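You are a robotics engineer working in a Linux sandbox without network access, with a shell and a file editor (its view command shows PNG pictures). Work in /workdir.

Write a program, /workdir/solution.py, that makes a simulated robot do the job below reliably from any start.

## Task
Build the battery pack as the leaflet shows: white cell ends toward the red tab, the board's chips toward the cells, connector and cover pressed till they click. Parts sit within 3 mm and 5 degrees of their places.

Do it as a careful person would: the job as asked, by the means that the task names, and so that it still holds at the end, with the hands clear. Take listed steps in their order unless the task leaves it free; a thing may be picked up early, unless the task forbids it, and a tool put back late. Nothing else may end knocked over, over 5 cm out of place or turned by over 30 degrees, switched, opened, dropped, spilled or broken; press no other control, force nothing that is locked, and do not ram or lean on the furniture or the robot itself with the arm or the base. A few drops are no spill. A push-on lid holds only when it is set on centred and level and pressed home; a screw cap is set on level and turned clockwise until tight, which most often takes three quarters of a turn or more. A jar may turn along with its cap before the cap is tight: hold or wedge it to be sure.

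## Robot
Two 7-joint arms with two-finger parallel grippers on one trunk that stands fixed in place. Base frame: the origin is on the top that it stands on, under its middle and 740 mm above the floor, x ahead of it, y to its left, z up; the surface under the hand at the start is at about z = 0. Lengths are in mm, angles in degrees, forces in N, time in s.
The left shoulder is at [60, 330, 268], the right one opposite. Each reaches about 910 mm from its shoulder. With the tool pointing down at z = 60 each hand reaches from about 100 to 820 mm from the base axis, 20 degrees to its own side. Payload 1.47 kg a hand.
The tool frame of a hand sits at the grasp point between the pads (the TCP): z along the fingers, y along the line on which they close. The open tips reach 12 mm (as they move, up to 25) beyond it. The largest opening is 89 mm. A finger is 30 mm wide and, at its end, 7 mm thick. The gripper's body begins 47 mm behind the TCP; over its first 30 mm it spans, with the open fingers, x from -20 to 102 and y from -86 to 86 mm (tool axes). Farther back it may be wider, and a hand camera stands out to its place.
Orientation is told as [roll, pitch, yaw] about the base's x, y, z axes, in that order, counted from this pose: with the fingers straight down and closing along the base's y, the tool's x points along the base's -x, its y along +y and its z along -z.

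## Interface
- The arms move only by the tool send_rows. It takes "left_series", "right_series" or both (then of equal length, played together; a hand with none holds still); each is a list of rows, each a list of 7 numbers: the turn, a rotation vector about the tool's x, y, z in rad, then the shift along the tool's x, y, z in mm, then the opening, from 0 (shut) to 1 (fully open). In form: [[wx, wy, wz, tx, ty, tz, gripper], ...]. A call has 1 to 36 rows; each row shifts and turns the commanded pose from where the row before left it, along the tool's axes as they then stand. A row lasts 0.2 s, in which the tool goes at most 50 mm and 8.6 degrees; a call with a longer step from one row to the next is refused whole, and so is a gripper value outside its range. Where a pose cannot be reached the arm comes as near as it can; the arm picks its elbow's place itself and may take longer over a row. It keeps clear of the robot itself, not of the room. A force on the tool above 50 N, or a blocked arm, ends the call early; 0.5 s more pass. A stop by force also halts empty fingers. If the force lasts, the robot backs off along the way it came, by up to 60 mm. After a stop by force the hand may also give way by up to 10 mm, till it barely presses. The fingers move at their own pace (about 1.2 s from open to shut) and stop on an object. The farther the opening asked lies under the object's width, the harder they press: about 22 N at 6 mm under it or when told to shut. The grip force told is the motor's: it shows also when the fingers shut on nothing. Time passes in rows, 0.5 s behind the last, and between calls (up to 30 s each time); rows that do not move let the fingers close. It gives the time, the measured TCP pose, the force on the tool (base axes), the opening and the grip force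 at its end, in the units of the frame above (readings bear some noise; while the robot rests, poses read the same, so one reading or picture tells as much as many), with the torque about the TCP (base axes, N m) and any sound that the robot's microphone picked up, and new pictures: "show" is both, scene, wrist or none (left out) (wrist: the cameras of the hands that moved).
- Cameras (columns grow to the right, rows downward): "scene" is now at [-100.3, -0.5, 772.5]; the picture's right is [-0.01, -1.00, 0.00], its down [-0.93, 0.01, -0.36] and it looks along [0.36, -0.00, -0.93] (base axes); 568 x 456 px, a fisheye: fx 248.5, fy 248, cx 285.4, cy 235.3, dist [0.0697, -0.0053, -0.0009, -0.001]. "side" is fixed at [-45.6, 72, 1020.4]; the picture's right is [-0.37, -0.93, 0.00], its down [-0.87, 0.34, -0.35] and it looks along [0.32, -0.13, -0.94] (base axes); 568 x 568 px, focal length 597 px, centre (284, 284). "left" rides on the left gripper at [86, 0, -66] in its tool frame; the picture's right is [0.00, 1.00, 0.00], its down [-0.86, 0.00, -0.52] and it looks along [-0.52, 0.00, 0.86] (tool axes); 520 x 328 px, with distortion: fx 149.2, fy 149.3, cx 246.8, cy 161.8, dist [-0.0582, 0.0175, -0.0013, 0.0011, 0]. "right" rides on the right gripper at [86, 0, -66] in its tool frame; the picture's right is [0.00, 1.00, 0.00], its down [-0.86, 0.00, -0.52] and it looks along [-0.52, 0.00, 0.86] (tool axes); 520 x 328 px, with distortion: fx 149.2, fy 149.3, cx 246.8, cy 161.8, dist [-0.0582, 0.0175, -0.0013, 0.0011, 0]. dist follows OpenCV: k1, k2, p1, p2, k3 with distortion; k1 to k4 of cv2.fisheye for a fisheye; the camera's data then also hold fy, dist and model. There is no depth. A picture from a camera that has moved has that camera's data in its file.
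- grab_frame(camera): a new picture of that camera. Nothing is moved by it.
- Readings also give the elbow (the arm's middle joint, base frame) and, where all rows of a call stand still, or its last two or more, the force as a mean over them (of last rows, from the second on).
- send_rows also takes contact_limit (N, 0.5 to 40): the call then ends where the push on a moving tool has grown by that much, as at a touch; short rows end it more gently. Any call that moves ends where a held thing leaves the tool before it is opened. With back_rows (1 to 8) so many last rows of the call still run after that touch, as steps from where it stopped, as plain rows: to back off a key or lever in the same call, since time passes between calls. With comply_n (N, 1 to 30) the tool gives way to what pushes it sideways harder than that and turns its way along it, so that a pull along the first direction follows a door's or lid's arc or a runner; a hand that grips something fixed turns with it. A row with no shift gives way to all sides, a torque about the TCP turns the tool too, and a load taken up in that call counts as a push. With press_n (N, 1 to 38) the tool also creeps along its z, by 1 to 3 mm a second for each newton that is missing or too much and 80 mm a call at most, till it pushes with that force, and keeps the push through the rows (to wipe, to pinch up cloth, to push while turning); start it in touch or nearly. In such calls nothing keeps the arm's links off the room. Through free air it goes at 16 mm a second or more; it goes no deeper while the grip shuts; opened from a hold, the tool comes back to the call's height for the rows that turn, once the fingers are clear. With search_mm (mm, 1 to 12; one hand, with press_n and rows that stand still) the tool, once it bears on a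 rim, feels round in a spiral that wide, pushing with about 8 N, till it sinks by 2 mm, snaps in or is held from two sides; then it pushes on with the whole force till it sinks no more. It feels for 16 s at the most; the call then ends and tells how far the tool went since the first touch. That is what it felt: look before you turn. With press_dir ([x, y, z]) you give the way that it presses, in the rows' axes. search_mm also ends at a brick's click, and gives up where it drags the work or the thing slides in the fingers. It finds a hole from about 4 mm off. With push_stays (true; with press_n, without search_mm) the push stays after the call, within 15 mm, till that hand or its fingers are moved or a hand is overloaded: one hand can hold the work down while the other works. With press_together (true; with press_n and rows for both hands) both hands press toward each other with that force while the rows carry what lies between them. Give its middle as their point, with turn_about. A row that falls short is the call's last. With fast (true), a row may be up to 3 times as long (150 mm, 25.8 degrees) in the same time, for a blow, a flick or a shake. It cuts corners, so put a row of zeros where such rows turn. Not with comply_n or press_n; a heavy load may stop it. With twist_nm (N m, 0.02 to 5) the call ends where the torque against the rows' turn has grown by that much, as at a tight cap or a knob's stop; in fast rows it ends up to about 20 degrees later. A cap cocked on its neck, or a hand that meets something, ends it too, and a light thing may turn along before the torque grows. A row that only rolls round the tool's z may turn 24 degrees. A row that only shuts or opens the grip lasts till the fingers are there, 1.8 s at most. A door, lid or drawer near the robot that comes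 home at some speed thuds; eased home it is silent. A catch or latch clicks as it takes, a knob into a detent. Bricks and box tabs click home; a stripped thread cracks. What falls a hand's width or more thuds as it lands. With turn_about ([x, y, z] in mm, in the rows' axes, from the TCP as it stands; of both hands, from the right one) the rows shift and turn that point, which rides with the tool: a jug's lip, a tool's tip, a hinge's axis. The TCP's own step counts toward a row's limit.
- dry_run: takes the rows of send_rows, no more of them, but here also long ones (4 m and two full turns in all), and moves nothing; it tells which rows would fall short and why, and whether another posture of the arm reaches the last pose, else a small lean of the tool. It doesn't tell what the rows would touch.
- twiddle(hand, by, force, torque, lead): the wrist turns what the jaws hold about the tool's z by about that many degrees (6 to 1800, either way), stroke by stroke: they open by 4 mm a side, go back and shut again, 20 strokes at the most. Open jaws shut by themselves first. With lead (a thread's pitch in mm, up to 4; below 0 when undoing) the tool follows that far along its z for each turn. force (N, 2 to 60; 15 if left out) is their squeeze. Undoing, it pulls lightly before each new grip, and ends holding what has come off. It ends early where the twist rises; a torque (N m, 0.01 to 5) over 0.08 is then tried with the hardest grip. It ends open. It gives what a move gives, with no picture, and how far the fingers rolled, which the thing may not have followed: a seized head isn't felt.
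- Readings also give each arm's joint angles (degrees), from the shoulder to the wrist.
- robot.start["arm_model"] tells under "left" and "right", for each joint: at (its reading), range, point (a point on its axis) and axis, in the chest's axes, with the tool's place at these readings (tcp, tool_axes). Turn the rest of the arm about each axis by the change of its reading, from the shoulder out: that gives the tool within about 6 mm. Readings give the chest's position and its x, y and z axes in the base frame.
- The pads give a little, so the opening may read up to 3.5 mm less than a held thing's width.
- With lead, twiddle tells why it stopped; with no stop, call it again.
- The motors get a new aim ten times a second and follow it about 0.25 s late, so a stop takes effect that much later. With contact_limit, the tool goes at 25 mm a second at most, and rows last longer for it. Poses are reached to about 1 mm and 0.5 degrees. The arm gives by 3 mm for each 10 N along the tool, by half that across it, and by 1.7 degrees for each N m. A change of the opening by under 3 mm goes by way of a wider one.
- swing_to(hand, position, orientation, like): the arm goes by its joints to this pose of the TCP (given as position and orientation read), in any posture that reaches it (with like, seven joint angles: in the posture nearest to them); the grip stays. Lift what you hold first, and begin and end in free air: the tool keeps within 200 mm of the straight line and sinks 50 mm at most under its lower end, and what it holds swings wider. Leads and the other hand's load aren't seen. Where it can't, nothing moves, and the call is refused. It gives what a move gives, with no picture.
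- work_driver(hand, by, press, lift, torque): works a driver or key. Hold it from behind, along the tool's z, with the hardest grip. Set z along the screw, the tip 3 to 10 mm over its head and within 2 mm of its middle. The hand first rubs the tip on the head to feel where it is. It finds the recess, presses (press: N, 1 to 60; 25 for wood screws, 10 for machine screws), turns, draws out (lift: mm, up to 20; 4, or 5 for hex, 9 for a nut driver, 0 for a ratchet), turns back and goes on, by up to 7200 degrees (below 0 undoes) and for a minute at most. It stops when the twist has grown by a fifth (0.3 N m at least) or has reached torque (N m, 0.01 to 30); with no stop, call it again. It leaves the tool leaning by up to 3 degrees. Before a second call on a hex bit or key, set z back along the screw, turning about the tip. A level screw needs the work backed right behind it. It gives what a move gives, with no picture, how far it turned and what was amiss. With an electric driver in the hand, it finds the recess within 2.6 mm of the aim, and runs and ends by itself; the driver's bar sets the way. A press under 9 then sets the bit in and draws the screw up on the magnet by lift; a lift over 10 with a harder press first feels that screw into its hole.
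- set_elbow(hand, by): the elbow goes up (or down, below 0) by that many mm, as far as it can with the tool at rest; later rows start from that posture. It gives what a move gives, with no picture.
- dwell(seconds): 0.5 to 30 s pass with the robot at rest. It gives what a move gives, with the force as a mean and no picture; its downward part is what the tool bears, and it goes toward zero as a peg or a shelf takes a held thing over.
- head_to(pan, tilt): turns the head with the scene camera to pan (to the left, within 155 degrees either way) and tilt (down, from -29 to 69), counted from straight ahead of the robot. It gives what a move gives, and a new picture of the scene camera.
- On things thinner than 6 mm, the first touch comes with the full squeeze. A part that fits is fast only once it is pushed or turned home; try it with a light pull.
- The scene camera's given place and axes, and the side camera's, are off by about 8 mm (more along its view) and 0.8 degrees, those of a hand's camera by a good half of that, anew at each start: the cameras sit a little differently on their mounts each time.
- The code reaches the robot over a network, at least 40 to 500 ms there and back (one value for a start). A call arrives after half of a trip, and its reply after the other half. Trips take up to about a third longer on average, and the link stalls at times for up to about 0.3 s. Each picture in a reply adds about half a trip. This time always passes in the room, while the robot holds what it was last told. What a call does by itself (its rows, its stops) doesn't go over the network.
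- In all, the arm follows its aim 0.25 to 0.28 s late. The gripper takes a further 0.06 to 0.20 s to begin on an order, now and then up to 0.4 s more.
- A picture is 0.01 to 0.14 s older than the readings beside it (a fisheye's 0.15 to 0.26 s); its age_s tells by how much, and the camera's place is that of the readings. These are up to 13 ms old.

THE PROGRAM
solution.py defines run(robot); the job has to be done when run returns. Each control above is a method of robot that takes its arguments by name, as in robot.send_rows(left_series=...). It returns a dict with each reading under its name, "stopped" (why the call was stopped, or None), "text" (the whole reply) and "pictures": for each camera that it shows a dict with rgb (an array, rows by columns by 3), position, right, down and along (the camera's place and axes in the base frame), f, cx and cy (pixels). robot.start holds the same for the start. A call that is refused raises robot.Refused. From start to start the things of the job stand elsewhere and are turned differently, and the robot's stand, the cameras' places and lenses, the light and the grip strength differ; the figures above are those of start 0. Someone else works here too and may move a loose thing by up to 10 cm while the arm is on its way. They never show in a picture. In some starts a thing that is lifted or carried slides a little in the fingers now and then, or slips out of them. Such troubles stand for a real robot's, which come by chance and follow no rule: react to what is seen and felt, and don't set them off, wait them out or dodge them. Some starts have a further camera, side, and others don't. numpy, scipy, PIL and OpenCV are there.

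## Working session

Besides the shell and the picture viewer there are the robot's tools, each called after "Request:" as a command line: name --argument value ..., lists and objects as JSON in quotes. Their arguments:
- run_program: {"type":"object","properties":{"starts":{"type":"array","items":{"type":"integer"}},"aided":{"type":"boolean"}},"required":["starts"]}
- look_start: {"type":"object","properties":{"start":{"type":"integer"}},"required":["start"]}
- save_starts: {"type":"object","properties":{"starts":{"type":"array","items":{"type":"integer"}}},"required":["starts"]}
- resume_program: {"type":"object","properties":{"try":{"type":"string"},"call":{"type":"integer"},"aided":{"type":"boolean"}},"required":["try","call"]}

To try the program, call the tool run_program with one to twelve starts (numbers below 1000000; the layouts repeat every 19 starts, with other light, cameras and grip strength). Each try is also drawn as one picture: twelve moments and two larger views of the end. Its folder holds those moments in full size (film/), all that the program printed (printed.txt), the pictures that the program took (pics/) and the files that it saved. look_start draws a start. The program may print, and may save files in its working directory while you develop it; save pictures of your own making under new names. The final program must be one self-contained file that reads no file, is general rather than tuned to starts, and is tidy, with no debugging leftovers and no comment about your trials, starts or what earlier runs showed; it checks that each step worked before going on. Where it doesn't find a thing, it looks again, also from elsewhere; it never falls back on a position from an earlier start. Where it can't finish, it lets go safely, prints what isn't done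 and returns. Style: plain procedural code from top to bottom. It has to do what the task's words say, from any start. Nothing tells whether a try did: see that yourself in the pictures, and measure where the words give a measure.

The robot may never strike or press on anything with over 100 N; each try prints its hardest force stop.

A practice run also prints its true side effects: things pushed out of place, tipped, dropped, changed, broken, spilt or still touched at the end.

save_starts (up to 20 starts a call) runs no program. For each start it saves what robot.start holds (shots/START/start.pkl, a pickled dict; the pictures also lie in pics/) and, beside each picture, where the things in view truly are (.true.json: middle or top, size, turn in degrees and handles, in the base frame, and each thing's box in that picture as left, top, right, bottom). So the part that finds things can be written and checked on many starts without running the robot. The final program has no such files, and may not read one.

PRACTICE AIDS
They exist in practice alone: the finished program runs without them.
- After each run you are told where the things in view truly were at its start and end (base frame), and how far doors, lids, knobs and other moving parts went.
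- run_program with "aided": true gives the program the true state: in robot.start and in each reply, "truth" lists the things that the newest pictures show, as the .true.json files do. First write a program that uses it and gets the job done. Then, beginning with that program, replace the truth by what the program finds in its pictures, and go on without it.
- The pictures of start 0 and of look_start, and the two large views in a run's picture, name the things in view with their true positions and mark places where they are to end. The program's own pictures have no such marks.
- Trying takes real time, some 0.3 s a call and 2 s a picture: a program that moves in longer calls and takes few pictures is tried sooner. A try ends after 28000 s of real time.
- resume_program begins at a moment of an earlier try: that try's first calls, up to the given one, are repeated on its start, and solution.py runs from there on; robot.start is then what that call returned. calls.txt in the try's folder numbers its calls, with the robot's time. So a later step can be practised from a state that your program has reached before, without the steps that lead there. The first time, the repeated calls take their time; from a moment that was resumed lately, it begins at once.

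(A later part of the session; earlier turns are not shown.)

```bash
cd /workdir/dev; cat src/c_see.py
```

```text
# ---------------------------------------------------------------- pictures

def project(view, points):
    """The column and row at which points are seen."""
    x, y, z = np.moveaxis(apply(inverse(view['pose']), points), -1, 0)
    lens, radius = view['lens'], np.hypot(x, y) + 1e-9
    k = lens['dist']
    if lens['model'] == 'fisheye':
        angle = np.arctan2(radius, z)
        x, y = np.array([x, y]) * angle * np.polyval([*k[::-1], 1], angle ** 2) / radius
    else:
        x, y = np.array([x, y]) / np.maximum(z, radius / 3)
        square = x * x + y * y
        scale = np.polyval([k[4], k[1], k[0], 1], square) + 2 * (k[2] * y + k[3] * x)
        x, y = x * scale + k[3] * square, y * scale + k[2] * square
    return np.stack([lens['f'] * x + lens['cx'], lens['fy'] * y + lens['cy']], -1)


def sample(view, image, points):
    """The values of an image at the places where points are seen."""
    pixels = project(view, points)
    return map_coordinates(image, [pixels[..., 1], pixels[..., 0]], order=1, mode='nearest')


def hidden(view, points, boxes=()):
    """Whether lines of sight miss the picture or the table, or meet the robot or one of the boxes."""
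    eye, pixels = view['pose'][:3, 3], project(view, points)
    rays = (points - eye) / np.linalg.norm(points - eye, axis=-1, keepdims=True) + 1e-9
    ground = eye[:2] - rays[..., :2] * eye[2] / np.minimum(rays[..., 2:], -1e-3)
    out = np.any((pixels < 3) | (pixels > np.array(view['rgb'].shape[1::-1]) - 4), -1)
    out |= np.any((ground < (ROOM['back'], ROOM['right'])) | (ground > (ROOM['front'], ROOM['left'])), -1)
    for *centre, radius in view['spheres']:
        out |= rays @ (centre - eye) > math.sqrt(max(np.sum((centre - eye) ** 2) - radius ** 2, 0))
    for pose, size in [*view['boxes'], *boxes]:
        local, start = rays @ pose[:3, :3], (pose[:3, 3] - eye) @ pose[:3, :3]
        half = np.sign(local) * np.array(size) / 2
        out |= np.maximum(((start - half) / local).max(-1), 0) < ((start + half) / local).min(-1)
    return out


def table_grid(xs, ys, z=0.):
    return np.stack(np.broadcast_arrays(np.array(xs)[:, None], np.array(ys), z), -1).astype(float)


def colour_layers(view):
    """For each colour, how sure it is that a pixel has it. Colours are judged against that of the table."""
    def ramp(values, low, high):
        return np.clip((values - low) / (high - low), 0, 1)

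    red, green, blue = np.moveaxis(np.log(cv2.GaussianBlur(view['rgb'], (0, 0), 0.6) + 8), -1, 0)
    tints = np.array([blue - red, green - (red + blue) / 2, (red + green + blue) / 3])
    points = table_grid(range(-50, 500, 15), range(-500, 500, 15))
    points = points[~hidden(view, points)]
    if len(points) > 150:
        values = np.array([sample(view, tint, points) for tint in tints])
        TINT[view['camera']] = np.median(values[:, values[0] > np.percentile(values[0], 75) - 0.2], 1)
    blueness, greenness, light = tints - TINT[view['camera']][:, None, None]
    layers = {'green': ramp(greenness, 0.12, 0.28), 'red': ramp(-blueness, 0.7, 1.0) * ramp(-greenness, 0.1, 0.25),
              'navy': ramp(blueness, 0.15, 0.35) * ramp(-light, 0.2, 0.5)}
    rest = np.clip(1 - sum(layers.values()), 0, 1)
    grey = rest * np.maximum(ramp(-blueness, 0.15, 0.3), ramp(-light, 1.0, 1.3))
    layers.update(table=rest - grey, pale=grey * ramp(light, -0.6, -0.25), dark=grey * ramp(-light, 0.25, 0.6))
    return layers


def view_of(camera, picture):
    """A picture with what is needed to measure in it: the camera's pose, what blocks its sight, the colours."""
    spheres = [(SHOULDER[0], side * SHOULDER[1], z, 70) for side in (1, -1) for z in range(0, 280, 45)]
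    spheres += [(x, side * SHOULDER[1], z, radius) for side in (1, -1) for x, z, radius in ((-15, 20, 35), (60, 300, 90))]
    spheres += [(-z / 8, 0, z, 62 if z < 150 else 45) for z in range(0, 400, 50)]
    boxes = []
    for hand in HANDS:
        centres, radii = arm_spheres(hand, posture_of(hand), width(hand))
        count = len(ARM_SPHERES) - 3 if hand == camera else len(radii)
        spheres += [(*centre, radius + 8) for centre, radius in zip(centres[0, :count], radii) if radius > 9]
        tip, half = tip_reach(width(hand)), width(hand) / 2
        boxes += [(tool(hand) @ shift(0, side * (half + y), tip - z), size) for side in (1, -1)
                  for y, z, size in ((5, 20, (34, 14, 44)), (14, 45, (36, 32, 40)), (28, 66, (46, 60, 40)))]
        boxes += [(tool(hand) @ shift(0, 0, -100), (80, 170, 108))]
        if hand in HELD:
            boxes += [(tool(hand) @ HELD[hand][1], np.add(SIZE[HELD[hand][0]['kind']], 5))]
    given = shift(*picture['position'])
    given[:3, :3] = Rotation.from_matrix(np.array([picture['right'], picture['down'], picture['along']]).T).as_matrix()
    carrier = tool(camera) if camera in HANDS else given
    MOUNT.setdefault(camera, inverse(carrier) @ given)
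    view = {'camera': camera, 'carrier': carrier, 'pose': carrier @ MOUNT[camera], 'lens': picture,
            'rgb': picture['rgb'].astype(np.float32), 'spheres': np.array(spheres), 'boxes': boxes}
    view['layers'] = colour_layers(view)
    return view


# ---------------------------------------------------------------- finding things roughly, by their colours

def layer(view, names):
    return sum(view['layers'][name] for name in names.split())


def stencil(patches, yaw, offsets):
    """The weights that each patch of a pattern, and the rim around them all, gives to a map of the table."""
    points, step = table_grid(offsets, offsets), offsets[1] - offsets[0]
    gaps = [box_gap(points, turn('z', yaw) @ shift(x, y), (length, breadth, 999))
            for _, _, x, y, length, breadth in patches]
    areas = [np.clip(0.5 - gap / step, 0, 1) for gap in gaps] + [np.abs(np.min(gaps, 0) - 10) < 5]
    return [(area / area.sum()).astype(np.float32) for area in areas]


def matches(view, kind, centre, radius, boxes):
    """Where a picture's colours fit the look of a kind of thing, the best place first.

    Each match has a score from -1 to 1, a pose, and whether the picture tells which way round the thing lies.
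    """
    patches, rim = LOOKS[kind]
    extent = max(math.hypot(abs(x) + length / 2, abs(y) + breadth / 2) for *_, x, y, length, breadth in patches)
    step = 4 if kind in FIXTURES else 2
    reach = int((extent + 15) / step)
    offsets = np.arange(-reach, reach + 1) * step
    ends = np.clip(np.add(centre, [[-radius], [radius]]), (ROOM['back'], ROOM['right']), (ROOM['front'], ROOM['left']))
    points = table_grid(*(np.arange(low + offsets[0], high + offsets[-1] + 1, step) for low, high in ends.T),
                        SIZE[kind][2] / 2)
    seen = ~hidden(view, points, boxes) / sum(weight for _, weight, *_ in [*patches, rim])
    maps = [(weight * (2 * sample(view, layer(view, names), points) - 1) * seen).astype(np.float32)
            for names, weight, *_ in [*patches, rim]]
    yaws = np.arange(-8, 9, 4) if kind == 'leaflet' else np.arange(0, 360, 4 if extent > 50 else 12)
    scores = np.array([sum(cv2.matchTemplate(colour, area, cv2.TM_CCORR)
                           for colour, area in zip(maps, stencil(patches, yaw, offsets))) for yaw in yaws])
    best, places, found = scores.max(0), points[reach:-reach, reach:-reach], []
    while best.max() > 0.3 and len(found) < (8 if kind == 'cell' else 3):
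        i, j = np.unravel_index(np.argmax(best), best.shape)
        k = np.argmax(scores[:, i, j])
        pose = level(*places[i, j], yaws[k])
        found.append((best[i, j], pose, best[i, j] > scores[k - len(yaws) // 2, i, j] + 0.06))
        best[box_gap(places, pose, SIZE[kind]) < 5] = -1
    return found


# ---------------------------------------------------------------- placing things exactly, by their outlines

def box_corners(pose, size):
    return apply(pose, np.array(list(itertools.product((-0.5, 0.5), repeat=3))) * size)


def outline(eye, corners):
    """Points on the outline of a convex solid as it is seen from an eye, and the outward directions there."""
    hull = ConvexHull(np.vstack([corners, eye]))
    points, normals = [np.zeros((0, 3))], [np.zeros((0, 3))]
    for face, normal in zip(hull.simplices, hull.equations[:, :3]):
        ends = corners[face[face < len(corners)]]
        if len(ends) == 2:
            points.append(np.linspace(*ends, max(int(math.dist(*ends) / 1.5), 1) + 2)[1:-1])
            normals.append(np.tile(normal, (len(points[-1]), 1)))
    return np.vstack(points), np.vstack(normals)


def sleeve_outline(eye, pose):
    """The same for the green sleeve of a cell: its two flanks and the near halves of its two rims."""
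    _, y, z = apply(inverse(pose), eye)
    around = np.r_[np.repeat((-1, 1), 30), np.tile(np.linspace(-0.6, 0.6, 12), 2)]
    angles = math.atan2(z, y) + around * math.acos(min(9 / math.hypot(y, z), 1))
    along = np.r_[np.tile(np.linspace(-30, 18, 30), 2), np.repeat((-32.5, 20.5), 12)]
    radial = np.c_[0 * angles, np.cos(angles), np.sin(angles)]
    points, normals = apply(pose, 9 * radial + np.outer(along, (1, 0, 0))), radial @ pose[:3, :3].T
    rims = np.cross(np.cross(np.outer(along[60:], pose[:3, 0]), normals[60:]), points[60:] - eye)
    normals[60:] = rims / np.linalg.norm(rims, axis=1, keepdims=True)
    return points, normals


def edge_marks(view, thing, reach, boxes):
    """Points of a thing's outline, each with the plane through the camera in which the picture shows it.

    The planes are scaled so that a point's distance from its plane comes out in pixels; NaN where no edge shows.
    """
    pose, eye, cell = thing['pose'], view['pose'][:3, 3], thing['kind'] == 'cell'
    own, points, normals = [box for box in boxes_of(thing) if box[1] is not SIZE['label']], [], []
    for i, box in enumerate(own[:2 if thing['kind'] == 'shell' else 1]):
        point, normal = sleeve_outline(eye, pose) if cell else outline(eye, box_corners(*box))
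        free = ~hidden(view, point, [(at, np.add(size, 3)) for at, size in own[:i] + own[i + 1:]] + boxes)
        points, normals = points + list(point[free]), normals + list(normal[free])
    if len(points) < 10:
        return np.zeros((0, 3)), np.zeros((0, 3))
    points, normals = np.array(points), np.array(normals)
    pixel = 1 / np.linalg.norm(project(view, points + normals) - project(view, points), axis=1)[:, None]
    reach = np.maximum(reach / pixel, 1.5)
    offsets = np.arange(-int(reach.max()) - 3, int(reach.max()) + 3.1, 0.25)
    line = points[:, None] + (offsets * pixel)[..., None] * normals[:, None]
    mix, beyond = EDGES.get(part_of(thing), ((-1, 0, 1), 'table navy'))
    shade = gaussian_filter1d(sample(view, view['rgb'] @ mix, line), 2, order=1)
    behind = sample(view, layer(view, beyond), line)
    change = np.roll(behind, -9, 1) - np.roll(behind, 9, 1)
    peaks = (shade > np.roll(shade, 1, 1)) & (shade >= np.roll(shade, -1, 1)) & (change > 0.25) & (abs(offsets) < reach)
    row, best = np.arange(len(points)), np.argmax(peaks * shade, 1).clip(1, len(offsets) - 2)
    before, peak, after = (shade[row, best + i] for i in (-1, 0, 1))
    offset = offsets[best] + 0.125 * (before - after) / np.minimum(before - 2 * peak + after, -1e-9)
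    offset[~peaks[row, best]] = np.nan
    rays = points - eye
    planes = normals / pixel - offset[:, None] * rays / np.sum(rays ** 2, 1)[:, None]
    return apply(inverse(pose), points), planes @ view['pose'][:3, :3]


def fit(views, thing, reaches, calibrate=False):
    """Shift and turn a thing on the table till its outline fits the pictures; the camera's mount, too, if asked.

    Tells for each picture the share of the outline that fits, and how many points hold the less certain direction.
    """
    def errors(change):
        change = np.r_[change, np.zeros(10 - len(change))]
        pose, mount = thing['pose'] @ level(*change[:2], 0, change[2]), twist(change[3:6], change[6:9])
        return [np.sum(apply(inverse(view['pose'] @ mount) @ pose, points) * planes, 1) + change[9]
                for view, (points, planes) in zip(views, marks)]

    boxes = screens(thing['kind'])
    for reach in reaches:
        marks = [edge_marks(view, thing, reach, boxes) for view in views]
        shown = np.isfinite(np.concatenate(errors([])))
        if shown.sum() < 10:
            return [0] * len(views), 0
        change = least_squares(lambda change: np.r_[np.concatenate(errors(change))[shown], change / 10],
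                               np.zeros(10 if calibrate else 3), loss='cauchy', f_scale=0.25 + reach / 10).x
        fitting = [np.abs(error) < 0.8 for error in errors(change)]
        thing['pose'] = thing['pose'] @ level(*change[:2], 0, change[2])
        for view in views if calibrate else ():
            view['pose'] = view['pose'] @ twist(change[3:6], change[6:9])
    normals = np.vstack([planes[fits] @ view['pose'][:2, :3].T for view, (_, planes), fits in zip(views, marks, fitting)])
    normals /= np.linalg.norm(normals, axis=1, keepdims=True)
    return [(fits.sum() + 3) / (len(fits) + 3) for fits in fitting], np.linalg.eigvalsh(normals.T @ normals)[0]


# ---------------------------------------------------------------- keeping track of things

def forget(thing):
    THINGS[:] = [other for other in THINGS if other is not thing]


def screens(kind):
    """The boxes of what may hide a kind of thing or be mistaken for it."""
    others = [thing for thing in THINGS if thing['kind'] != kind]
    boxes = [box for thing in others for box in boxes_of(thing)]
    if kind in ('cell', 'stray board'):
        boxes = [box for thing in others for box in boxes_of(thing)
                 if thing['kind'] == 'leaflet' or box[1] is SIZE[kind.split()[-1]]]
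    elif kind.startswith('stray'):
        boxes = [box for box in boxes if box[1] is not SIZE['shell'] and box[1] is not SIZE['cover']]
    return [(pose, np.add(size, 3)) for pose, size in boxes]


def laid_down(view, kind, pose):
    """Slide a sighting along the line of sight till it rests on what lies there."""
    eye, place = view['pose'][:3, 3], pose[:3, 3]
    tops = [SIZE[thing['kind']][2] for thing in THINGS if kind not in FIXTURES and thing['kind'] in FIXTURES
            and box_gap(place, thing['pose'], (*SIZE[thing['kind']][:2], 99)) < 0]
    height = max(tops, default=0) + SIZE[kind][2] / 2
    return shift(*(eye - place) * (height - place[2]) / (eye[2] - place[2])) @ pose


def track(views, thing, reaches=(8, 4, 1), least=0.5, firmness=3):
    """Fit a thing's outline near its known pose. Tells whether that worked; if not, the pose stays."""
    trial = dict(thing)
    shares, hold = fit(views, trial, reaches)
    if min(shares) < least or hold < firmness:
        return False
    thing.update(pose=trial['pose'], rough=views[0]['camera'] not in HANDS)
    return True


def cap_score(view, pose):
    """How much the place of a cell's cap looks like one: pale, and lighter than what is beside it."""
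    facing = pose @ turn('x', heading(apply(inverse(pose), view['pose'][:3, 3])[1:]) - 90)
    cap = apply(facing, table_grid((24, 27, 30), (-6, -3, 0, 3, 6), 8))
    beside = apply(facing, table_grid((24, 27, 30), (-12, 12)))
    light = np.log(view['rgb'].mean(-1) + 8)
    score = sample(view, light + 2 * layer(view, 'pale'), cap).mean() - sample(view, light, beside).mean()
    ground = sample(view, layer(view, 'pale'), apply(facing, table_grid((-15, 0, 10), (-14, 14)))).mean()
    return 1 + ground if hidden(view, cap).any() else score


def sightings(view, kind, centre, radius):
    """The things of a kind that a picture shows about a place, each with whether it could be placed exactly."""
    found, small = [], kind == 'connector'
    for score, pose, decided in matches(view, kind, centre, radius, screens(kind)):
        known = min(of_kind(kind), key=lambda thing: apart(thing['pose'], pose), default=None)
        if known and not decided and kind != 'cell' and known['pose'][:3, 0] @ pose[:3, 0] < 0:
            pose = pose @ turn('z', 180)
        thing = {'kind': kind, 'pose': laid_down(view, kind, pose), 'rough': True}
        fitted = track([view], thing, (16, 8, 4, 1) if kind in FIXTURES else (8, 4, 1), 0.85 if small else 0.5)
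        reverse = thing['pose'] @ level(-12, 0, 0, 180)
        if kind == 'cell' and cap_score(view, reverse) > cap_score(view, thing['pose']):
            thing['pose'] = reverse
        sure = fitted and score > 0.75 if small else fitted or score > 0.65
        if sure and not any(overlap(thing, other) for other, _ in found):
            found.append((thing, fitted))
        if found and kind != 'cell':
            break
    return found


def overlap(thing, other):
    return box_gap(other['pose'][:3, 3], thing['pose'], np.add(SIZE[thing['kind']], (0, 10, 99))) < 0


def notice(view, kind, centre, radius):
    """Bring what is known of a kind of thing in line with a picture. Returns the things that were placed exactly."""
    stale, exact = of_kind(kind), []
    if stale and kind != 'cell' and view['camera'] in HANDS:
        if track([view], stale[0], (32, 16, 8, 4, 1) if stale[0]['rough'] and kind in FIXTURES else (8, 4, 1), 0.75):
            return stale
    for sighting, fitted in sightings(view, kind, centre, radius):
        same = [thing for thing in stale if kind != 'cell' or overlap(sighting, thing)]
        stale = [thing for thing in stale if not any(thing is other for other in same)]
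        for twin in same[1:]:
            forget(twin)
        if not same:
            THINGS.append(sighting)
        elif fitted or same[0]['rough'] or not overlap(sighting, same[0]):
            same[0].update(sighting)
        exact += (same or [sighting])[:1] * fitted
    for thing in stale:
        points = apply(thing['pose'], np.linspace((-0.5, 0, 0), (0.5, 0, 0), 7) * SIZE[kind])
        if math.dist(thing['pose'][:2, 3], centre) < radius - 15 and not hidden(view, points, screens(kind)).any():
            forget(thing)
    return exact


def changes(before, after, slot):
    """Where two like pictures of the holder differ outside an emptied slot, the largest patch first."""
    grid = table_grid(range(-115, 116), range(-90, 91), 7)
    images, seen = [], True
    for view in (before, after):
        points = apply(view['holder'], grid)
        images.append(np.log(np.stack([sample(view, view['rgb'][..., i], points) for i in range(3)], -1) + 8))
        seen &= ~hidden(view, points, [(view['holder'] @ level(*slot[1], slot[2]), np.add(SIZE[slot[0]], 4))])
    change = cv2.GaussianBlur(images[1] - images[0], (0, 0), 1.2)
    changed = (seen & (np.abs(change - np.median(change, (0, 1))).max(-1) > 0.08)).astype(np.uint8)
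    changed = cv2.morphologyEx(changed, cv2.MORPH_OPEN, np.ones((4, 4), np.uint8))
    count, labels = cv2.connectedComponents(cv2.dilate(changed, np.ones((3, 3), np.uint8)))
    patches = sorted((grid[(labels == i) & (changed > 0), :2] for i in range(1, count)), key=len, reverse=True)
    return [after['holder'] @ level(*patch.mean(0), 0, heading(np.linalg.eigh(np.cov(patch.T))[1][:, 1]))
            for patch in patches if len(patch) > 90]


def marks_on(view, pose, length):
    """How strongly the brightness varies along a line."""
    line = apply(pose, table_grid(np.arange(-length / 2, length / 2, 0.5), (-1, 0, 1)))
    light = np.log(sample(view, view['rgb'].mean(-1), line).mean(1) + 8)
    return np.std(light - gaussian_filter1d(light, length / 4))


def measure_table(view):
    """Find the table's edges, erring inward; walls stand along the right one and the front one."""
    xs, ys = np.arange(-400, 1000, 4), np.arange(-1000, 1000, 4)
    points = table_grid(xs, ys)
    blue = (sample(view, layer(view, 'table'), points) > 0.5) & ~hidden(view, points)
    blue = cv2.morphologyEx(blue.astype(np.uint8), cv2.MORPH_OPEN, np.ones((9, 9), np.uint8))
    xs, ys = xs[blue.sum(1) > 25], ys[blue.sum(0) > 20]
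    ROOM.update(back=xs[0] + 20, front=xs[-1] - 20, right=ys[0] + 20, left=ys[-1] - 20)
```

```bash
cd /workdir/dev; cat src/d_plan.py
```

```text
# ---------------------------------------------------------------- planning

def approach(hand, pose, opening, skip=(), load=None):
    """The cost of coming down on a tool pose and the posture above it; None if it cannot be done."""
    spheres = hand_spheres(opening)
    points, radii = apply(pose, spheres[:, :3]), spheres[:, 3]
    if min(room_gap(points, radii).min(), body_gap(points, radii).min(), table_gap(points, radii, skip).min() + 1) < 0:
        return None
    postures = postures_for(hand, pose)
    postures = postures[in_range(postures)]
    postures = postures[np.argsort(strain(hand, postures))]
    for batch in (postures[:3], postures[3:40]):
        if not len(batch):
            break
        gaps = gaps_of(hand, batch, opening, load, skip=skip)
        costs = strain(hand, batch) + np.maximum((15, 35, 0.8) - gaps, 0) @ (0.4, 0.25, 5)
        costs[np.any(gaps < (0, 0, -1), 1)] = np.inf
        for i in np.argsort(costs)[:3]:
            if costs[i] == np.inf or (len(batch) == 3 and gaps[i, 1] < 10):
                break
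            above = nearest_posture(hand, at_height(pose, max(HOVER, pose[2, 3])), batch[i])
            if above is not None and np.abs(above - batch[i]).max() < 25:
                if np.all(gaps_of(hand, above, opening)[0, :2] > 0):
                    return costs[i], above
    return None


def grip_of(kind, across, height, opening, lean=0, along=0, roll=0):
    """A grip from above: the tool's pose in the thing's frame, and that pose as it counts at the seat.

    A leaning hand grips higher, so that its fingers' corners stay clear; a cell may be turned upright afterwards.
    """
    spare, slant = 5 if kind in ('cell', 'connector') else 0, math.radians(abs(lean))
    start = turn('z', across) @ shift(x=along)
    end = shift(z=height + max(15 * math.sin(slant) - spare, 0) / math.cos(slant)) @ DOWN
    pose = start @ turn('x', roll) @ turn('y', lean) @ end
    return {'pose': pose, 'seated': start @ end if kind == 'cell' else pose, 'opening': opening,
            'cost': abs(lean) / (8 if spare else 3) + abs(along) / 12 + abs(roll) / 5}


def fitting_grips(kind, leans=(0,)):
    """The grips with which a part can go to its seat."""
    across, height, opening = GRIP[kind][:3]
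    return [grip_of(kind, across + flip, height, opening, lean) for lean in leans for flip in (0, 180)]


def pinches(kind, across, along, lean=30, spare=14):
    """Grips with the corners of the leaning fingers, down at the level on which a part lies.

    Each tells the turn about the part's length that sets it upright with its top away from the hand.
    """
    gap = SIZE[kind][0 if across else 1] if spare else 0
    corner = shift(along) @ turn('y', lean) @ DOWN @ shift(math.copysign(15, lean), 0, -tip_reach(gap))
    return [{'pose': shift(z=-SIZE[kind][2] / 2 - 0.5) @ turn('z', angle) @ corner @ turn('z', flip), 'upright': angle,
             'opening': gap + spare, 'shut': gap - 8, 'cost': flip / 90}
            for angle in (across, across - 180) for flip in (0, 180)]


def low_way(kind, pose, grips, heights, later):
    """The lowest way to bring the fingers to a stray part such that they stay clear after a later shift and closing."""
    for height in heights:
        thing = {'kind': kind, 'pose': at_height(pose, height + SIZE[kind][2] / 2)}
        for way in pick_ways([thing], grips):
            spheres, tool_pose = hand_spheres(max(way['grip']['shut'], 0)), thing['pose'] @ way['grip']['pose']
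            ahead = pose[:3, 0] * np.sign((pose - tool_pose)[:3, 3] @ pose[:3, 0])
            if table_gap(apply(tool_pose, spheres[:, :3]) + later * ahead, spheres[:, 3]).min() > -0.9:
                return {**way, 'ahead': ahead}
    return None


def fetching_grips(kind):
    """The grips with which a part can be put elsewhere on the table."""
    if kind not in GRIP:
        return pinches(kind, 90, 0) * (kind != 'flat board') + pinches(kind, 0, 0)
    grips = fitting_grips(kind, (0, 15, -15, 30, -30))
    if kind in ('connector', 'plate'):
        grips += [grip_of(kind, across, 23, 52, lean) for across in (90, -90) for lean in (0, 15, -15, 30, -30)]
    if kind == 'cell':
        grips += [grip_of(kind, flip, 21.5, 28, lean, along, roll) for flip in (0, 180) for along in (0, 24, -24)
                  for lean in (0, 20, -20, 40, -40, 55, -55) for roll in (0, 10, -10)]
    return grips


def pick_ways(things, grips):
    """The ways to pick one of these things up, the best first."""
    ways = []
    for thing, hand, grip in itertools.product(things, HANDS, grips):
        found = approach(hand, thing['pose'] @ grip['pose'], grip['opening'], [thing])
        if found:
            cost = found[0] + grip['cost'] + (hand != NOW['hand'])
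            ways.append({'thing': thing, 'hand': hand, 'grip': grip, 'above': found[1], 'cost': cost})
    return sorted(ways, key=lambda way: way['cost'])


def seat_way(hand, grip, seat, shell):
    """The best way to bring a part to its seat: the cost, the posture above it, the tool in the shell's frame."""
    kind, middle, yaws = seat
    ways = []
    for yaw in yaws:
        local = level(*middle, yaw) @ grip
        found = approach(hand, shell @ local, GRIP[kind][3], THINGS)
        if found:
            ways.append((*found, local))
    return min(ways, key=lambda way: way[0], default=None)


def direct_way(things, seat, leans=(0,)):
    """The best way for one hand to take one of these things straight to the seat."""
    best = {'cost': math.inf, 'seat cost': math.inf}
    for way in pick_ways(things, fitting_grips(seat[0], leans)):
        if way['cost'] >= best['cost']:
            break
        found = seat_way(way['hand'], way['grip']['seated'], seat, of_kind('shell')[0]['pose'])
        if found and way['cost'] + found[0] < best['cost']:
            best = {**way, 'cost': way['cost'] + found[0], 'seat cost': found[0]}
    return best


def shell_is_handy(pose):
    """Whether both hands reach the outermost seats of a shell at this pose with ease."""
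    for seat, hand in itertools.product((SEATS[0], SEATS[3], SEATS[-2]), HANDS):
        found = seat_way(hand, fitting_grips(seat[0])[0]['pose'], seat, pose)
        if not found or found[0] > 6:
            return False
    return True


def free_spots(thing, margin):
    """Poses on the open table at which a thing has room, the nearest first."""
    size, pose = np.array(SIZE[thing['kind']]), thing['pose']
    rim = np.array([(x, y, 0) for x in np.linspace(-0.5, 0.5, int(size[0] / 20) + 3) * size[0]
                    for y in np.linspace(-0.5, 0.5, 3) * size[1]])
    if thing['kind'] == 'shell':
        rim = np.vstack([rim, [(134, y, 0) for y in (-15, 15)], [(x, 47, 0) for x in (40, 60, 80)]])
    places = table_grid(range(180, 500, 20), range(-400, 401, 20), size[2] / 2).reshape(-1, 3)
    spots = []
    for yaw in range(-90, 91, 15 if thing['kind'] == 'shell' else 45):
        axes = turn('z', heading(pose[:3, 0]) + yaw)
        points = places[:, None] + apply(axes, rim)
        gaps = np.minimum(room_gap(points, 50), body_gap(points, 70))
        for other in THINGS:
            if other is not thing:
                for box in boxes_of(other):
                    gaps = np.minimum(gaps, box_gap(points, *box))
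        spots += [(np.linalg.norm(place - pose[:3, 3]) + abs(yaw), shift(*place) @ axes)
                  for place in places[gaps.min(1) > margin]]
    return [spot for _, spot in sorted(spots, key=lambda pair: pair[0])]


def nearest_way(hand, choices, like):
    """Of some tool poses in free air, each with a cost of its own, the posture that is easiest to take."""
    ways = []
    for cost, pose in choices:
        found = approach(hand, pose, OPENING[hand], load=HELD.get(hand))
        if found and found[0] < 12:
            ways.append((cost + found[0] + np.abs(found[1] - like).max() / 50, found[1]))
    return min(ways, key=lambda way: way[0], default=(0, None))[1]


def lookout(hand, point, distance):
    """A posture from which the hand's camera sees a point of the table from about this far, or None."""
    choices = []
    for yaw, lean in itertools.product(range(0, 360, 45), (0, 20)):
        pose = level(*point, 0, yaw) @ turn('y', lean) @ DOWN
        pose = pose @ shift(*-(MOUNT[hand][:3, 3] + distance * np.array([-0.34, 0, 0.94])))
        sight = np.linspace(apply(pose, MOUNT[hand][:3, 3]), (*point, 10), 12)
        if pose[2, 3] > 60 and body_gap(sight, 15).min() > 0:
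            choices.append((lean / 20, pose))
    return nearest_way(hand, choices, posture_of(hand))


def meeting(giver, held, kind):
    """Where the hands can meet to pass a part on: the giver's posture, the taker's just short of it, and its grip."""
    taker, ways = OTHER[giver], []
    for x, yaw, flip, roll in itertools.product((300, 360), (0, 20, -20), (0, 180), (45, -45, 60, -60)):
        part = level(x, 0, 170, yaw + flip) @ turn('x', roll)
        giving = part @ inverse(held)
        if SIDE[giver] * part[1, 2] > 0 or SIDE[giver] * giving[1, 2] > 0:
            continue
        given = approach(giver, giving, OPENING[giver])
        for grip in fitting_grips(kind) if given else ():
            taking = approach(taker, part @ grip['pose'] @ shift(z=-70), grip['opening'])
            near = nearest_posture(taker, part @ grip['pose'], taking[1]) if taking else None
            if near is not None and np.abs(near - taking[1]).max() < 35:
                gap = min(gaps_of(taker, near, grip['opening'], other=given[1]).min(), gaps_of(giver, given[1], 0).min())
                ways += [(given[0] + taking[0] + max(30 - gap, 0), (given[1], taking[1]), grip['pose'])] * int(gap > 8)
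    if not ways:
        raise Setback('the hands find no place to meet')
    return min(ways, key=lambda way: way[0])[1:]
```

```bash
cd /workdir/dev; sed -n 1,300p src/e_job.py
```

```text
# ---------------------------------------------------------------- looking

def look(hand):
    return view_of(hand, send(hand, np.zeros((1, 6)), show='wrist')['pictures'][hand])


def survey():
    """Look over the table with the head's camera, and measure the table."""
    ROOM.update(back=-400, front=1000, right=-1000, left=1000)
    view = view_of('scene', call('head_to', pan=0, tilt=69)['pictures']['scene'])
    measure_table(view)
    return view


def look_down_on(point):
    """A view of a point of the table from well above, by whichever hand can; None if neither can."""
    first = NOW['hand'] if HELD else 'left' if point[1] > 0 else 'right'
    for hand in [first] if HELD else [first, OTHER[first]]:
        posture = lookout(hand, point, 280)
        if posture is not None:
            with contextlib.suppress(Setback):
                use(hand)
                travel(hand, posture)
                return look(hand)
    return None


def missing(kind, exact=True):
    """How many things of a kind are not accounted for, or not placed exactly."""
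    count = sum(part_of(thing) == kind and not (exact and thing['rough']) for thing in THINGS)
    count += sum(part_of(thing) == kind for thing, _ in HELD.values())
    count += sum(part[0] == kind for load in LOAD.values() for part in load)
    return max(sum(seat[0] == kind for seat in SEATS), 1) - count


def places_to_look(kind=None):
    """Points that cover the table between them, first those about where a thing of this kind got away."""
    points = [(400, -80), (380, -350), (150, -440), (120, -130), (120, 130), (150, 440), (400, 350), (400, 80)]
    if kind not in LOST:
        return points
    near = LOST[kind]['pose'][:2, 3]
    points.sort(key=lambda point: math.dist(point, near))
    return [near + offset for offset in ((0, 0), (-80, 0), (0, 100), (0, -100))] + points


def search(kinds):
    """Look from place to place till nothing of these kinds is missing."""
    for point in places_to_look(kinds[0] if len(kinds) == 1 else None):
        wanted = [kind for kind in kinds if missing(kind) > 0]
        view = look_down_on(point) if wanted else None
        for kind in wanted if view else ():
            notice(view, kind, point, 250)


def the(kind):
    if not of_kind(kind):
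        search([kind])
    if not of_kind(kind):
        raise Failure(f'the {kind} is not to be found')
    return of_kind(kind)[0]


def lose_sight(thing):
    """Give up the place of a thing that is not there."""
    forget(thing)
    LOST[part_of(thing)] = thing
    raise Setback(f'the {part_of(thing)} is not where it was last seen')


def look_closely(hand, thing):
    """Place a thing exactly, and what lies next to it. A fixture also has to fit the view that was kept of it."""
    view, kind, place = look(hand), thing['kind'], thing['pose'][:3, 3]
    for other in THINGS:
        if other is not thing and min(box_gap(place, *box) for box in boxes_of(other)) < 80:
            track([view], other, (4, 1))
    if kind in FIXTURES:
        found = track([*thing.get('views', ()), view], thing)
        found = track([view], thing, firmness=15) or found
    else:
        found = any(other is thing for other in notice(view, kind, place[:2], 130))
    if not found:
        lose_sight(thing)
    return view


def look_at_whole(hand, thing, like):
    """Go to where the camera sees all of the shell or cover, in a posture like the given one, and place it exactly."""
    stand = at_height(thing['pose'], HOVER)
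    choices = [(0, stand @ turn('z', yaw) @ DOWN @ shift(-45)) for yaw in (90, -90)]
    choices += [(3, stand @ turn('z', yaw) @ DOWN @ shift(25, y)) for yaw in (0, 180) for y in (85, -85)]
    posture = nearest_way(hand, choices, like)
    thing['views'] = []
    if posture is not None:
        travel(hand, posture)
        thing['views'] = [look_closely(hand, thing)]


def calibrate(hand):
    """Find how the camera sits on the hand, from pictures of the shell from all sides."""
    make_room()
    use(hand)
    shell, postures = the('shell'), []
    for yaw, x, z, lean, roll in ((90, 45, 78, 0, 0), (45, 0, 130, 20, 0), (0, -30, 78, 0, 0), (315, 0, 90, 0, 20),
                                  (270, 0, 78, 0, 0), (225, 0, 130, 20, 0), (180, -30, 78, 0, 0), (135, 0, 90, 0, -20)):
        pose = shell['pose'] @ turn('z', yaw) @ shift(x, 0, z - 6) @ turn('y', lean) @ turn('x', roll) @ DOWN
        found = approach(hand, pose, OPENING[hand])
        postures += [found[1]] if found and found[0] < 7 else []
    views = []
    for posture in sorted(postures, key=lambda posture: -posture[6] * np.sign(posture_of(hand)[6])):
        with contextlib.suppress(Setback):
            travel(hand, posture)
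            views.append(look(hand))
    if len(views) < 4:
        raise Setback(f'the {hand} camera got too few pictures of the shell')
    trial = dict(shell)
    shares, hold = fit(views, trial, (18, 12, 6, 3, 1, 1), calibrate=True)
    if min(shares) < 0.55 or hold < 50:
        lose_sight(shell)
    shell.update(pose=trial['pose'], rough=False)
    MOUNT[hand] = inverse(views[0]['carrier']) @ views[0]['pose']
    return views


# ---------------------------------------------------------------- handling

def lower(hand, pose, limit):
    """Go down gently till the pose is reached or something pushes back. Tells how far from it the tool stopped."""
    move(hand, pose, step=3, contact_limit=limit)
    return apart(tool(hand), pose)


def press(hand, force):
    """Press down with a steady force. Tells the TCP's height then."""
    send(hand, np.zeros((5, 6)), press_n=force)
    AIM[hand] = at_height(AIM[hand], tool(hand)[2, 3] - 0.45 * force)
    return tool(hand)[2, 3]


def grip_and_lift(hand, thing, pose, shut=0):
    """Shut the fingers on a thing that has this pose in the tool frame, and lift it."""
    opening = OPENING[hand]
    set_opening(hand, shut)
    if not max(breadth(thing, pose) - 6, 0.7) < width(hand) < breadth(thing, pose) + 4:
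        set_opening(hand, opening)
        raise Setback(f'the fingers did not shut on the {part_of(thing)}')
    forget(thing)
    LOAD['holder'] = [slot for slot in LOAD['holder'] if slot is not thing.get('slot')]
    HELD[hand] = thing, pose
    rise(hand, HOVER)
    check_held(hand)


def reach_over(way):
    use(way['hand'])
    set_opening(way['hand'], way['grip']['opening'])
    if way['thing']['kind'] == 'cover':
        look_at_whole(way['hand'], way['thing'], way['above'])
    travel(way['hand'], way['above'])


def reach_down(way):
    pose = way['thing']['pose'] @ way['grip']['pose']
    line_up(way['hand'], shift(z=21) @ pose)
    if lower(way['hand'], pose, 6) > 3:
        BARRED.append((way['hand'], way['above']))
        raise Setback(f'the fingers did not get down to the {part_of(way["thing"])}')


def pick(way, held_as):
    """Look at a thing from close by, grip it and lift it."""
    hand, thing, grip, before = way['hand'], way['thing'], way['grip'], way['thing']['pose']
    reach_over(way)
    if 'slot' in thing:
        view = look_closely(hand, the('holder'))
        view['holder'] = the('holder')['pose']
        thing['pose'] = view['holder'] @ level(*thing['slot'][1], thing['slot'][2])
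        thing.setdefault('origin', (way, view))
    else:
        look_closely(hand, thing)
    if apart(before, thing['pose']) > 12 or np.linalg.norm(turn_between(before, thing['pose'])) > 15:
        raise Setback(f'the {part_of(thing)} lies otherwise than it seemed')
    if approach(hand, thing['pose'] @ grip['pose'], grip['opening'], [thing]) is None:
        raise Setback(f'there is no room for the fingers at the {part_of(thing)}')
    reach_down(way)
    grip_and_lift(hand, thing, inverse(grip[held_as]), grip.get('shut', 0))


def check_cell(hand):
    """See at which finger the white end of a held cell is."""
    view, (thing, pose) = look(hand), HELD[hand]
    check_held(hand)
    near = apply(tool(hand) @ pose, [0, 0, 0])
    near += 9 * (view['pose'][:3, 3] - near) / math.dist(view['pose'][:3, 3], near)
    along = np.outer(np.arange(24, 30), (tool(hand) @ pose)[:3, 0])
    if sample(view, layer(view, 'green'), near + along).sum() > sample(view, layer(view, 'green'), near - along).sum():
        HELD[hand] = thing, pose @ turn('z', 180)


def let_go(hand, opening):
    thing, pose = HELD.pop(hand)
    LOST[part_of(thing)] = {'kind': thing['kind'], 'pose': tool(hand) @ pose, 'upright': thing.get('upright')}
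    set_opening(hand, opening)
    return LOST[part_of(thing)]


def spot_way(hand, thing, grip, opening, margin, suits=lambda spot: True):
    """A way to put a thing on a free spot that suits: the posture above it and the tool's pose there, or None."""
    for spot in free_spots(thing, margin)[:400]:
        found = approach(hand, spot @ grip, opening, [thing])
        if found and found[0] < 12 and suits(spot):
            return found[1], spot @ grip
    return None


def set_down(hand, spot, opening):
    """Carry the held thing to a spot and leave it there."""
    travel(hand, spot[0])
    move(hand, shift(z=18) @ spot[1])
    lower(hand, shift(z=-2) @ spot[1], 4)
    check_held(hand)
    thing = let_go(hand, opening)
    pose = level(*thing['pose'][:2, 3], SIZE[thing['kind']][2] / 2, heading(thing['pose'][:3, 0]))
    if not thing['kind'].startswith('stray'):
        THINGS.append({**thing, 'pose': pose, 'rough': False})
    rise(hand, HOVER)


def put_aside(way, margin, suits=lambda spot: True):
    """Take a thing to a free spot of the table that suits. Tells whether there is one."""
    hand, grip = way['hand'], way['grip']
    spot = spot_way(hand, way['thing'], grip['pose'], grip['opening'], margin, suits)
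    if spot:
        pick(way, 'pose')
        set_down(hand, spot, grip['opening'])
    return bool(spot)


def put_away(hand):
    """Lay down whatever the hand holds."""
    thing, pose = HELD[hand]
    thing['pose'], opening = tool(hand) @ pose, min(width(hand) + 12, 88)
    for margin in (30, 8):
        spot = spot_way(hand, thing, inverse(pose), opening, margin)
        if spot:
            return set_down(hand, spot, opening)
    raise Setback(f'there is no room to lay the {thing["kind"]} down')


def make_room():
    """Move the shell out onto the open table if the hands cannot work well where it lies. Tells whether it moved."""
    if shell_is_handy(the('shell')['pose']):
        return False
    search(LOOSE)
    return any(put_aside(way, 12, shell_is_handy) for way in pick_ways([the('shell')], fetching_grips('shell'))[:3])


# ---------------------------------------------------------------- getting a fallen part back

def hand_over(giver, upright):
    """Pass a part that was picked up lying flat to the other hand, which takes it by its top edge."""
    taker, (thing, held) = OTHER[giver], HELD[giver]
    kind, held = part_of(thing), held @ turn('x', upright)
    postures, grip = meeting(giver, held, kind)
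    use(giver)
    set_opening(taker, GRIP[kind][2])
    for hand, posture in zip((giver, taker), postures):
        travel(hand, posture)
    pose = tool(giver) @ held @ grip
    for back in (30, 20):
        AIM[taker] = tool(taker)
        move(taker, pose @ shift(z=-back))
    AIM[taker], free = tool(taker), taker
    if lower(taker, pose, 5) < 3:
        set_opening(taker, 0)
        del HELD[giver]
        HELD[taker], free = ({'kind': kind}, inverse(grip)), giver
        set_opening(giver, width(giver) + 12)
    move(free, AIM[free] @ shift(z=-60), step=8)
    use(OTHER[free])
    check_held(OTHER[free])
    if free == taker:
        put_away(giver)
        raise Setback(f'the other hand did not get to the {kind}')


def pick_flat(thing):
    """Pinch a part that lies flat so that it can be handed over; failing that, put it where there is room."""
    across, along = PINCH[part_of(thing)]
    grips = [grip for grip in pinches(thing['kind'], across, along)
             if not across or thing['upright'] in (None, grip['upright'])]
    for way in pick_ways([thing], grips)[:1]:
        pick(way, 'pose')
        return hand_over(way['hand'], thing['upright'] or way['grip']['upright'])
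    if not any(put_aside(way, 45) for way in pick_ways([thing], fetching_grips(thing['kind']))[:2]):
        lose_sight(thing)


def look_from(pose, yaws):
```

```bash
cd /workdir/dev; sed -n 301,600p src/e_job.py
```

```text
    """A close view of a small part, from whichever of these sides a hand can take it; None if there is none."""
    choices = [(0, at_height(pose, HOVER) @ turn('z', yaw) @ DOWN @ shift(-30)) for yaw in yaws]
    for hand in (NOW['hand'], OTHER[NOW['hand']]):
        posture = nearest_way(hand, choices, posture_of(hand))
        if posture is not None:
            use(hand)
            set_opening(hand, max(OPENING[hand], 40))
            travel(hand, posture)
            return look(hand)
    return None


def top_side(view, thing):
    """The turn about its length that sets a flat part upright, by its chips or contacts; None if either will do."""
    if thing['kind'] == 'flat board':
        return -90 if marks_on(view, thing['pose'] @ shift(0, 3, 1), 90) > 0.12 else 90
    if thing['kind'] == 'flat connector':
        views = {side: look_from(thing['pose'], [-side]) for side in (90, -90)}
        marks = {side: marks_on(view, thing['pose'] @ shift(y=-side / 11), 28) if view else 0.05
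                 for side, view in views.items()}
        return max(marks, key=marks.get)
    return None


def inspect(kind, pose):
    """Look along a stray part on the table to see whether it stands or lies, and where. Tells whether it is there."""
    view = look_from(pose, (0, 180)) or look_from(pose, (45, 135, 225, 315))
    for stance in ('flat ' + kind, kind) if view else ():
        for thing, fitted in sightings(view, stance, pose[:2, 3], 30):
            if fitted and track([view], thing, (2, 1), 0.7, 0):
                thing['pose'] = pointing_like(thing['pose'], pose)
                THINGS.append(thing)
                thing['upright'] = top_side(view, thing)
                return True
    return False


def pointing_like(pose, other):
    return pose if pose[:3, 0] @ other[:3, 0] > 0 else pose @ turn('z', 180)


def lift_off(kind, pose):
    """Try to take a stray part off what it lies on and put it on the open table. Tells whether that was done.

    A board that leaves the fingers no room is pushed along, so that its end sticks out.
    """
    stray, board = 'stray ' + kind, kind == 'board'
    way = low_way(stray, pose, pinches(stray, *PINCH[kind], spare=18), (0, 4) if board else (0, 4, 10.5, 12.5, 19), 0)
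    push = low_way(stray, pose, pinches(stray, 0, 64, -15, 0), (0.8, 4.8, 11), 42) if board and not way else None
    with contextlib.suppress(Setback):
        if way or push:
            reach_over(way or push)
            reach_down(way or push)
        if push:
            move(push['hand'], shift(*42 * push['ahead']) @ AIM[push['hand']], step=4, contact_limit=5)
        if way:
            grip_and_lift(way['hand'], way['thing'], inverse(way['grip']['pose']), way['grip']['shut'])
    for hand in HANDS:
        rise(hand, HOVER)
    if not HELD:
        return False
    put_away(way['hand'])
    return True


def strays_on_holder(lost):
    """Where a plate may lie on the holder, by a picture like the one from before it was drawn from its slot."""
    way, before = lost['origin']
    pose = the('holder')['pose'] @ inverse(before['holder']) @ before['carrier']
    posture = nearest_way(way['hand'], [(0, pose)], way['above'])
    reach_over({**way, 'above': way['above'] if posture is None else posture})
    after = look_closely(way['hand'], the('holder'))
    after['holder'] = the('holder')['pose']
    return changes(before, after, lost['slot'])


def retrieve(kind):
    """Get back a small part that is missing: from its slot, from what it fell on, or by finding it on the table."""
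    lost, stray = LOST[kind], 'stray ' + kind
    in_slot = 'origin' in lost and math.dist(lost['pose'][:2, 3], lost['origin'][0]['thing']['pose'][:2, 3]) < 20
    for attempt, (aside, count) in enumerate(((0, 1), (0, 1), (5, 1), (-5, 4), (0, 1), (8, 1), (-8, 12), (3, 12))):
        if in_slot and attempt % 3 == 0:
            with contextlib.suppress(Setback):
                return pick(lost['origin'][0], 'seated')
            rise(NOW['hand'], HOVER)
        if kind == 'plate' and 'origin' in lost and (in_slot or attempt > 2):
            if any(lift_off(kind, pose @ shift(y=aside)) for pose in strays_on_holder(lost)[attempt // 6:][:1]):
                return None
        for point in places_to_look(kind)[:count]:
            view = look_down_on(point)
            for _, pose, _ in matches(view, stray, point, 250, screens(stray))[:2] if view else ():
                pose = pointing_like(pose, lost['pose'])
                if any(box_gap(pose[:3, 3], *boxes_of(thing)[0]) < 6 for thing in THINGS if thing['kind'] in FIXTURES):
                    found = lift_off(kind, laid_down(view, 'flat ' + kind, pose) @ shift(y=aside))
                else:
                    found = inspect(kind, pose)
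                if found:
                    return None
    raise Failure(f'the {kind} that got away cannot be had back')


# ---------------------------------------------------------------- building

def fetch(seat):
    """Get a part for a seat into a hand that can put it in; an awkward one is first put where that is easy."""
    kind = seat[0]
    if kind != 'cover' and not the('shell').get('views'):
        look_at_whole(NOW['hand'], the('shell'), posture_of(NOW['hand']))
    if not LOAD['shell'] and make_room():
        return
    if kind in PINCH and kind in LOST and missing(kind, exact=False) > 0:
        return retrieve(kind)
    if missing(kind, exact=False) > 0:
        search([kind])
    for thing in of_kind('flat ' + kind):
        return pick_flat(thing)
    things = of_kind(kind) + [{'kind': kind, 'pose': the('holder')['pose'] @ level(*slot[1], slot[2]), 'slot': slot}
                              for slot in LOAD['holder'] if slot[0] == kind]
    if not things:
        raise Setback(f'no {kind} is to be found')
    way = direct_way(things, seat)
    if way['cost'] > 6 and kind in LEANS:
        way = direct_way(things, seat, LEANS[kind])
    if way['cost'] > 10:
        for other in pick_ways([thing for thing in things if 'slot' not in thing], fetching_grips(kind))[:1]:
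            if other['cost'] < way['cost'] - 4 and put_aside(
                    other, 40, lambda spot: direct_way([{'kind': kind, 'pose': spot}], seat)['cost'] < 6):
                return
    if way['seat cost'] > 6 and make_room():
        return
    if way['cost'] == math.inf:
        BARRED.clear()
        lose_sight(the('holder') if 'slot' in things[0] else things[0])
    pick(way, 'seated')
    if kind == 'cell':
        check_cell(way['hand'])


def lay_cell(hand, seat, pose):
    """Let a cell down between its plates as far as the fingers go, let it drop home and see that it lies right."""
    line_up(hand, shift(z=24) @ pose)
    if lower(hand, shift(z=12.3) @ pose, 6) > 4:
        raise Setback('something is in the way of the cell')
    check_held(hand)
    cell = let_go(hand, GRIP['cell'][3])
    rise(hand, HOVER)
    home = cell['pose'] = the('shell')['pose'] @ shift(*seat[1])
    if not track([look(hand)], cell, (4, 1)) or apart(cell['pose'], home) > 3.5:
        raise Setback('the cell did not drop into its bay')


def slot_in(hand, kind, pose, clicks):
    """Push the held part down into its seat, a little to the sides if it rides on a rim."""
    for x, y in NUDGES:
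        line_up(hand, shift(z=20 if kind == 'cover' else 14) @ pose @ shift(x, y))
        lower(hand, shift(z=-6) @ pose @ shift(x, y), 8)
        short = press(hand, 18 if kind == 'cover' else 6) - pose[2, 3]
        check_held(hand)
        if NOW['clicks'] > clicks or (kind != 'cover' and abs(short) < (3 if kind == 'connector' else 5)):
            return
        if short < 0:
            break
    raise Setback(f'the {kind} does not go into its seat')


def press_home(hand, seat, clicks):
    """Press on a part with shut fingers. Tells how far its top stands above where it should be, and if it holds."""
    kind, middle, _ = seat
    top = (the('shell')['pose'] @ shift(*middle))[2, 3] + SIZE[kind][2] / 2
    pose = at_height(AIM[hand], top + np.abs(AIM[hand][2, :3]) @ (15, 0, tip_reach(0)))
    move(hand, shift(z=13) @ pose)
    set_opening(hand, 0)
    lower(hand, shift(z=-5) @ pose, 4)
    for force in (6, 14, 24, 34) if kind in ('connector', 'cover') else (5, 14):
        excess = press(hand, force) - pose[2, 3]
        home = NOW['clicks'] > clicks if kind in ('connector', 'cover') else excess < 1.5
        if home or not -2.5 < excess < 5:
            break
    move(hand, shift(z=13) @ pose, step=5)
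    return excess, home


def insert(hand, seat):
    """Look at the shell, put the held part into its seat and make sure that it is home."""
    kind, held, shell, clicks = seat[0], HELD[hand][1], the('shell'), NOW['clicks']
    way = seat_way(hand, inverse(held), seat, shell['pose'])
    if way is None:
        put_away(hand)
        raise Setback(f'the {hand} hand cannot put the {kind} in')
    if not shell.get('views'):
        look_at_whole(hand, shell, way[1])
    travel(hand, way[1])
    look_closely(hand, shell)
    pose = shell['pose'] @ way[2]
    shell['views'] = []
    move(hand, at_height(pose, HOVER))
    check_held(hand)
    if kind == 'cell':
        return lay_cell(hand, seat, pose)
    slot_in(hand, kind, pose, clicks)
    released = AIM[hand]
    let_go(hand, GRIP[kind][3])
    excess, home = press_home(hand, seat, clicks)
    if excess < -2.5:
        raise Setback(f'the {kind} is not in its seat')
    if not home:
        set_opening(hand, GRIP[kind][3] + 3)
        lower(hand, released, 6)
        grip_and_lift(hand, {'kind': kind}, held)
        raise Setback(f'the {kind} did not go home')
    rise(hand, HOVER)


def fill(seat):
    """Fill one seat."""
    for _ in range(8):
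        hand = next(iter(HELD), None)
        if hand is None:
            fetch(seat)
        elif HELD[hand][0]['kind'] == seat[0]:
            insert(hand, seat)
            LOAD['shell'].append((*seat[:2], seat[2][0]))
            return
        else:
            put_away(hand)
    raise Setback(f'no {seat[0]} came to hand')


def persist(step, *arguments):
    """Do a step, and again after each setback; a part that keeps failing is laid down and taken anew."""
    for attempt in range(20):
        try:
            for hand in HANDS if attempt else ():
                rise(hand, HOVER)
                check_held(hand)
            if attempt % 4 == 3 and HELD:
                put_away(next(iter(HELD)))
            return step(*arguments)
        except Setback as setback:
            reason = setback
    raise Failure(str(reason))


def park_both():
    for hand in HANDS:
        park(hand)


def prepare():
    """Find out how the room and the things stand, and how the cameras sit."""
    survey()
    for hand in HANDS:
        view_of(hand, NOW['robot'].start['pictures'][hand])
    persist(park_both)
    view = survey()
    for kind in FIXTURES:
        notice(view, kind, (0, 0), 1000)
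    LOST['shell'] = the('shell')
    search(['shell'])
    track([view for hand in HANDS for view in persist(calibrate, hand)], the('leaflet'), (32, 16, 8, 4, 1), least=0)
    for thing in THINGS:
        thing['rough'] = thing['kind'] not in ('shell', 'leaflet')
    search(LOOSE)


def run(robot):
    NOW.update(robot=robot, reply=robot.start, hand='right', clicks=0)
    LOAD.update(holder=list(SLOTS), shell=[])
    for hand in HANDS:
        AIM[hand], OPENING[hand] = tool(hand), 88.5
    try:
        prepare()
        for seat in SEATS:
            persist(fill, seat)
    except Failure as failure:
        print(f'Stopped: {failure}. Not built in:', ', '.join(seat[0] for seat in SEATS[len(LOAD['shell']):]))
    for hand in HANDS:
        with contextlib.suppress(Setback):
            rise(hand, HOVER)
            if hand in HELD:
                put_away(hand)
            park(hand)
```

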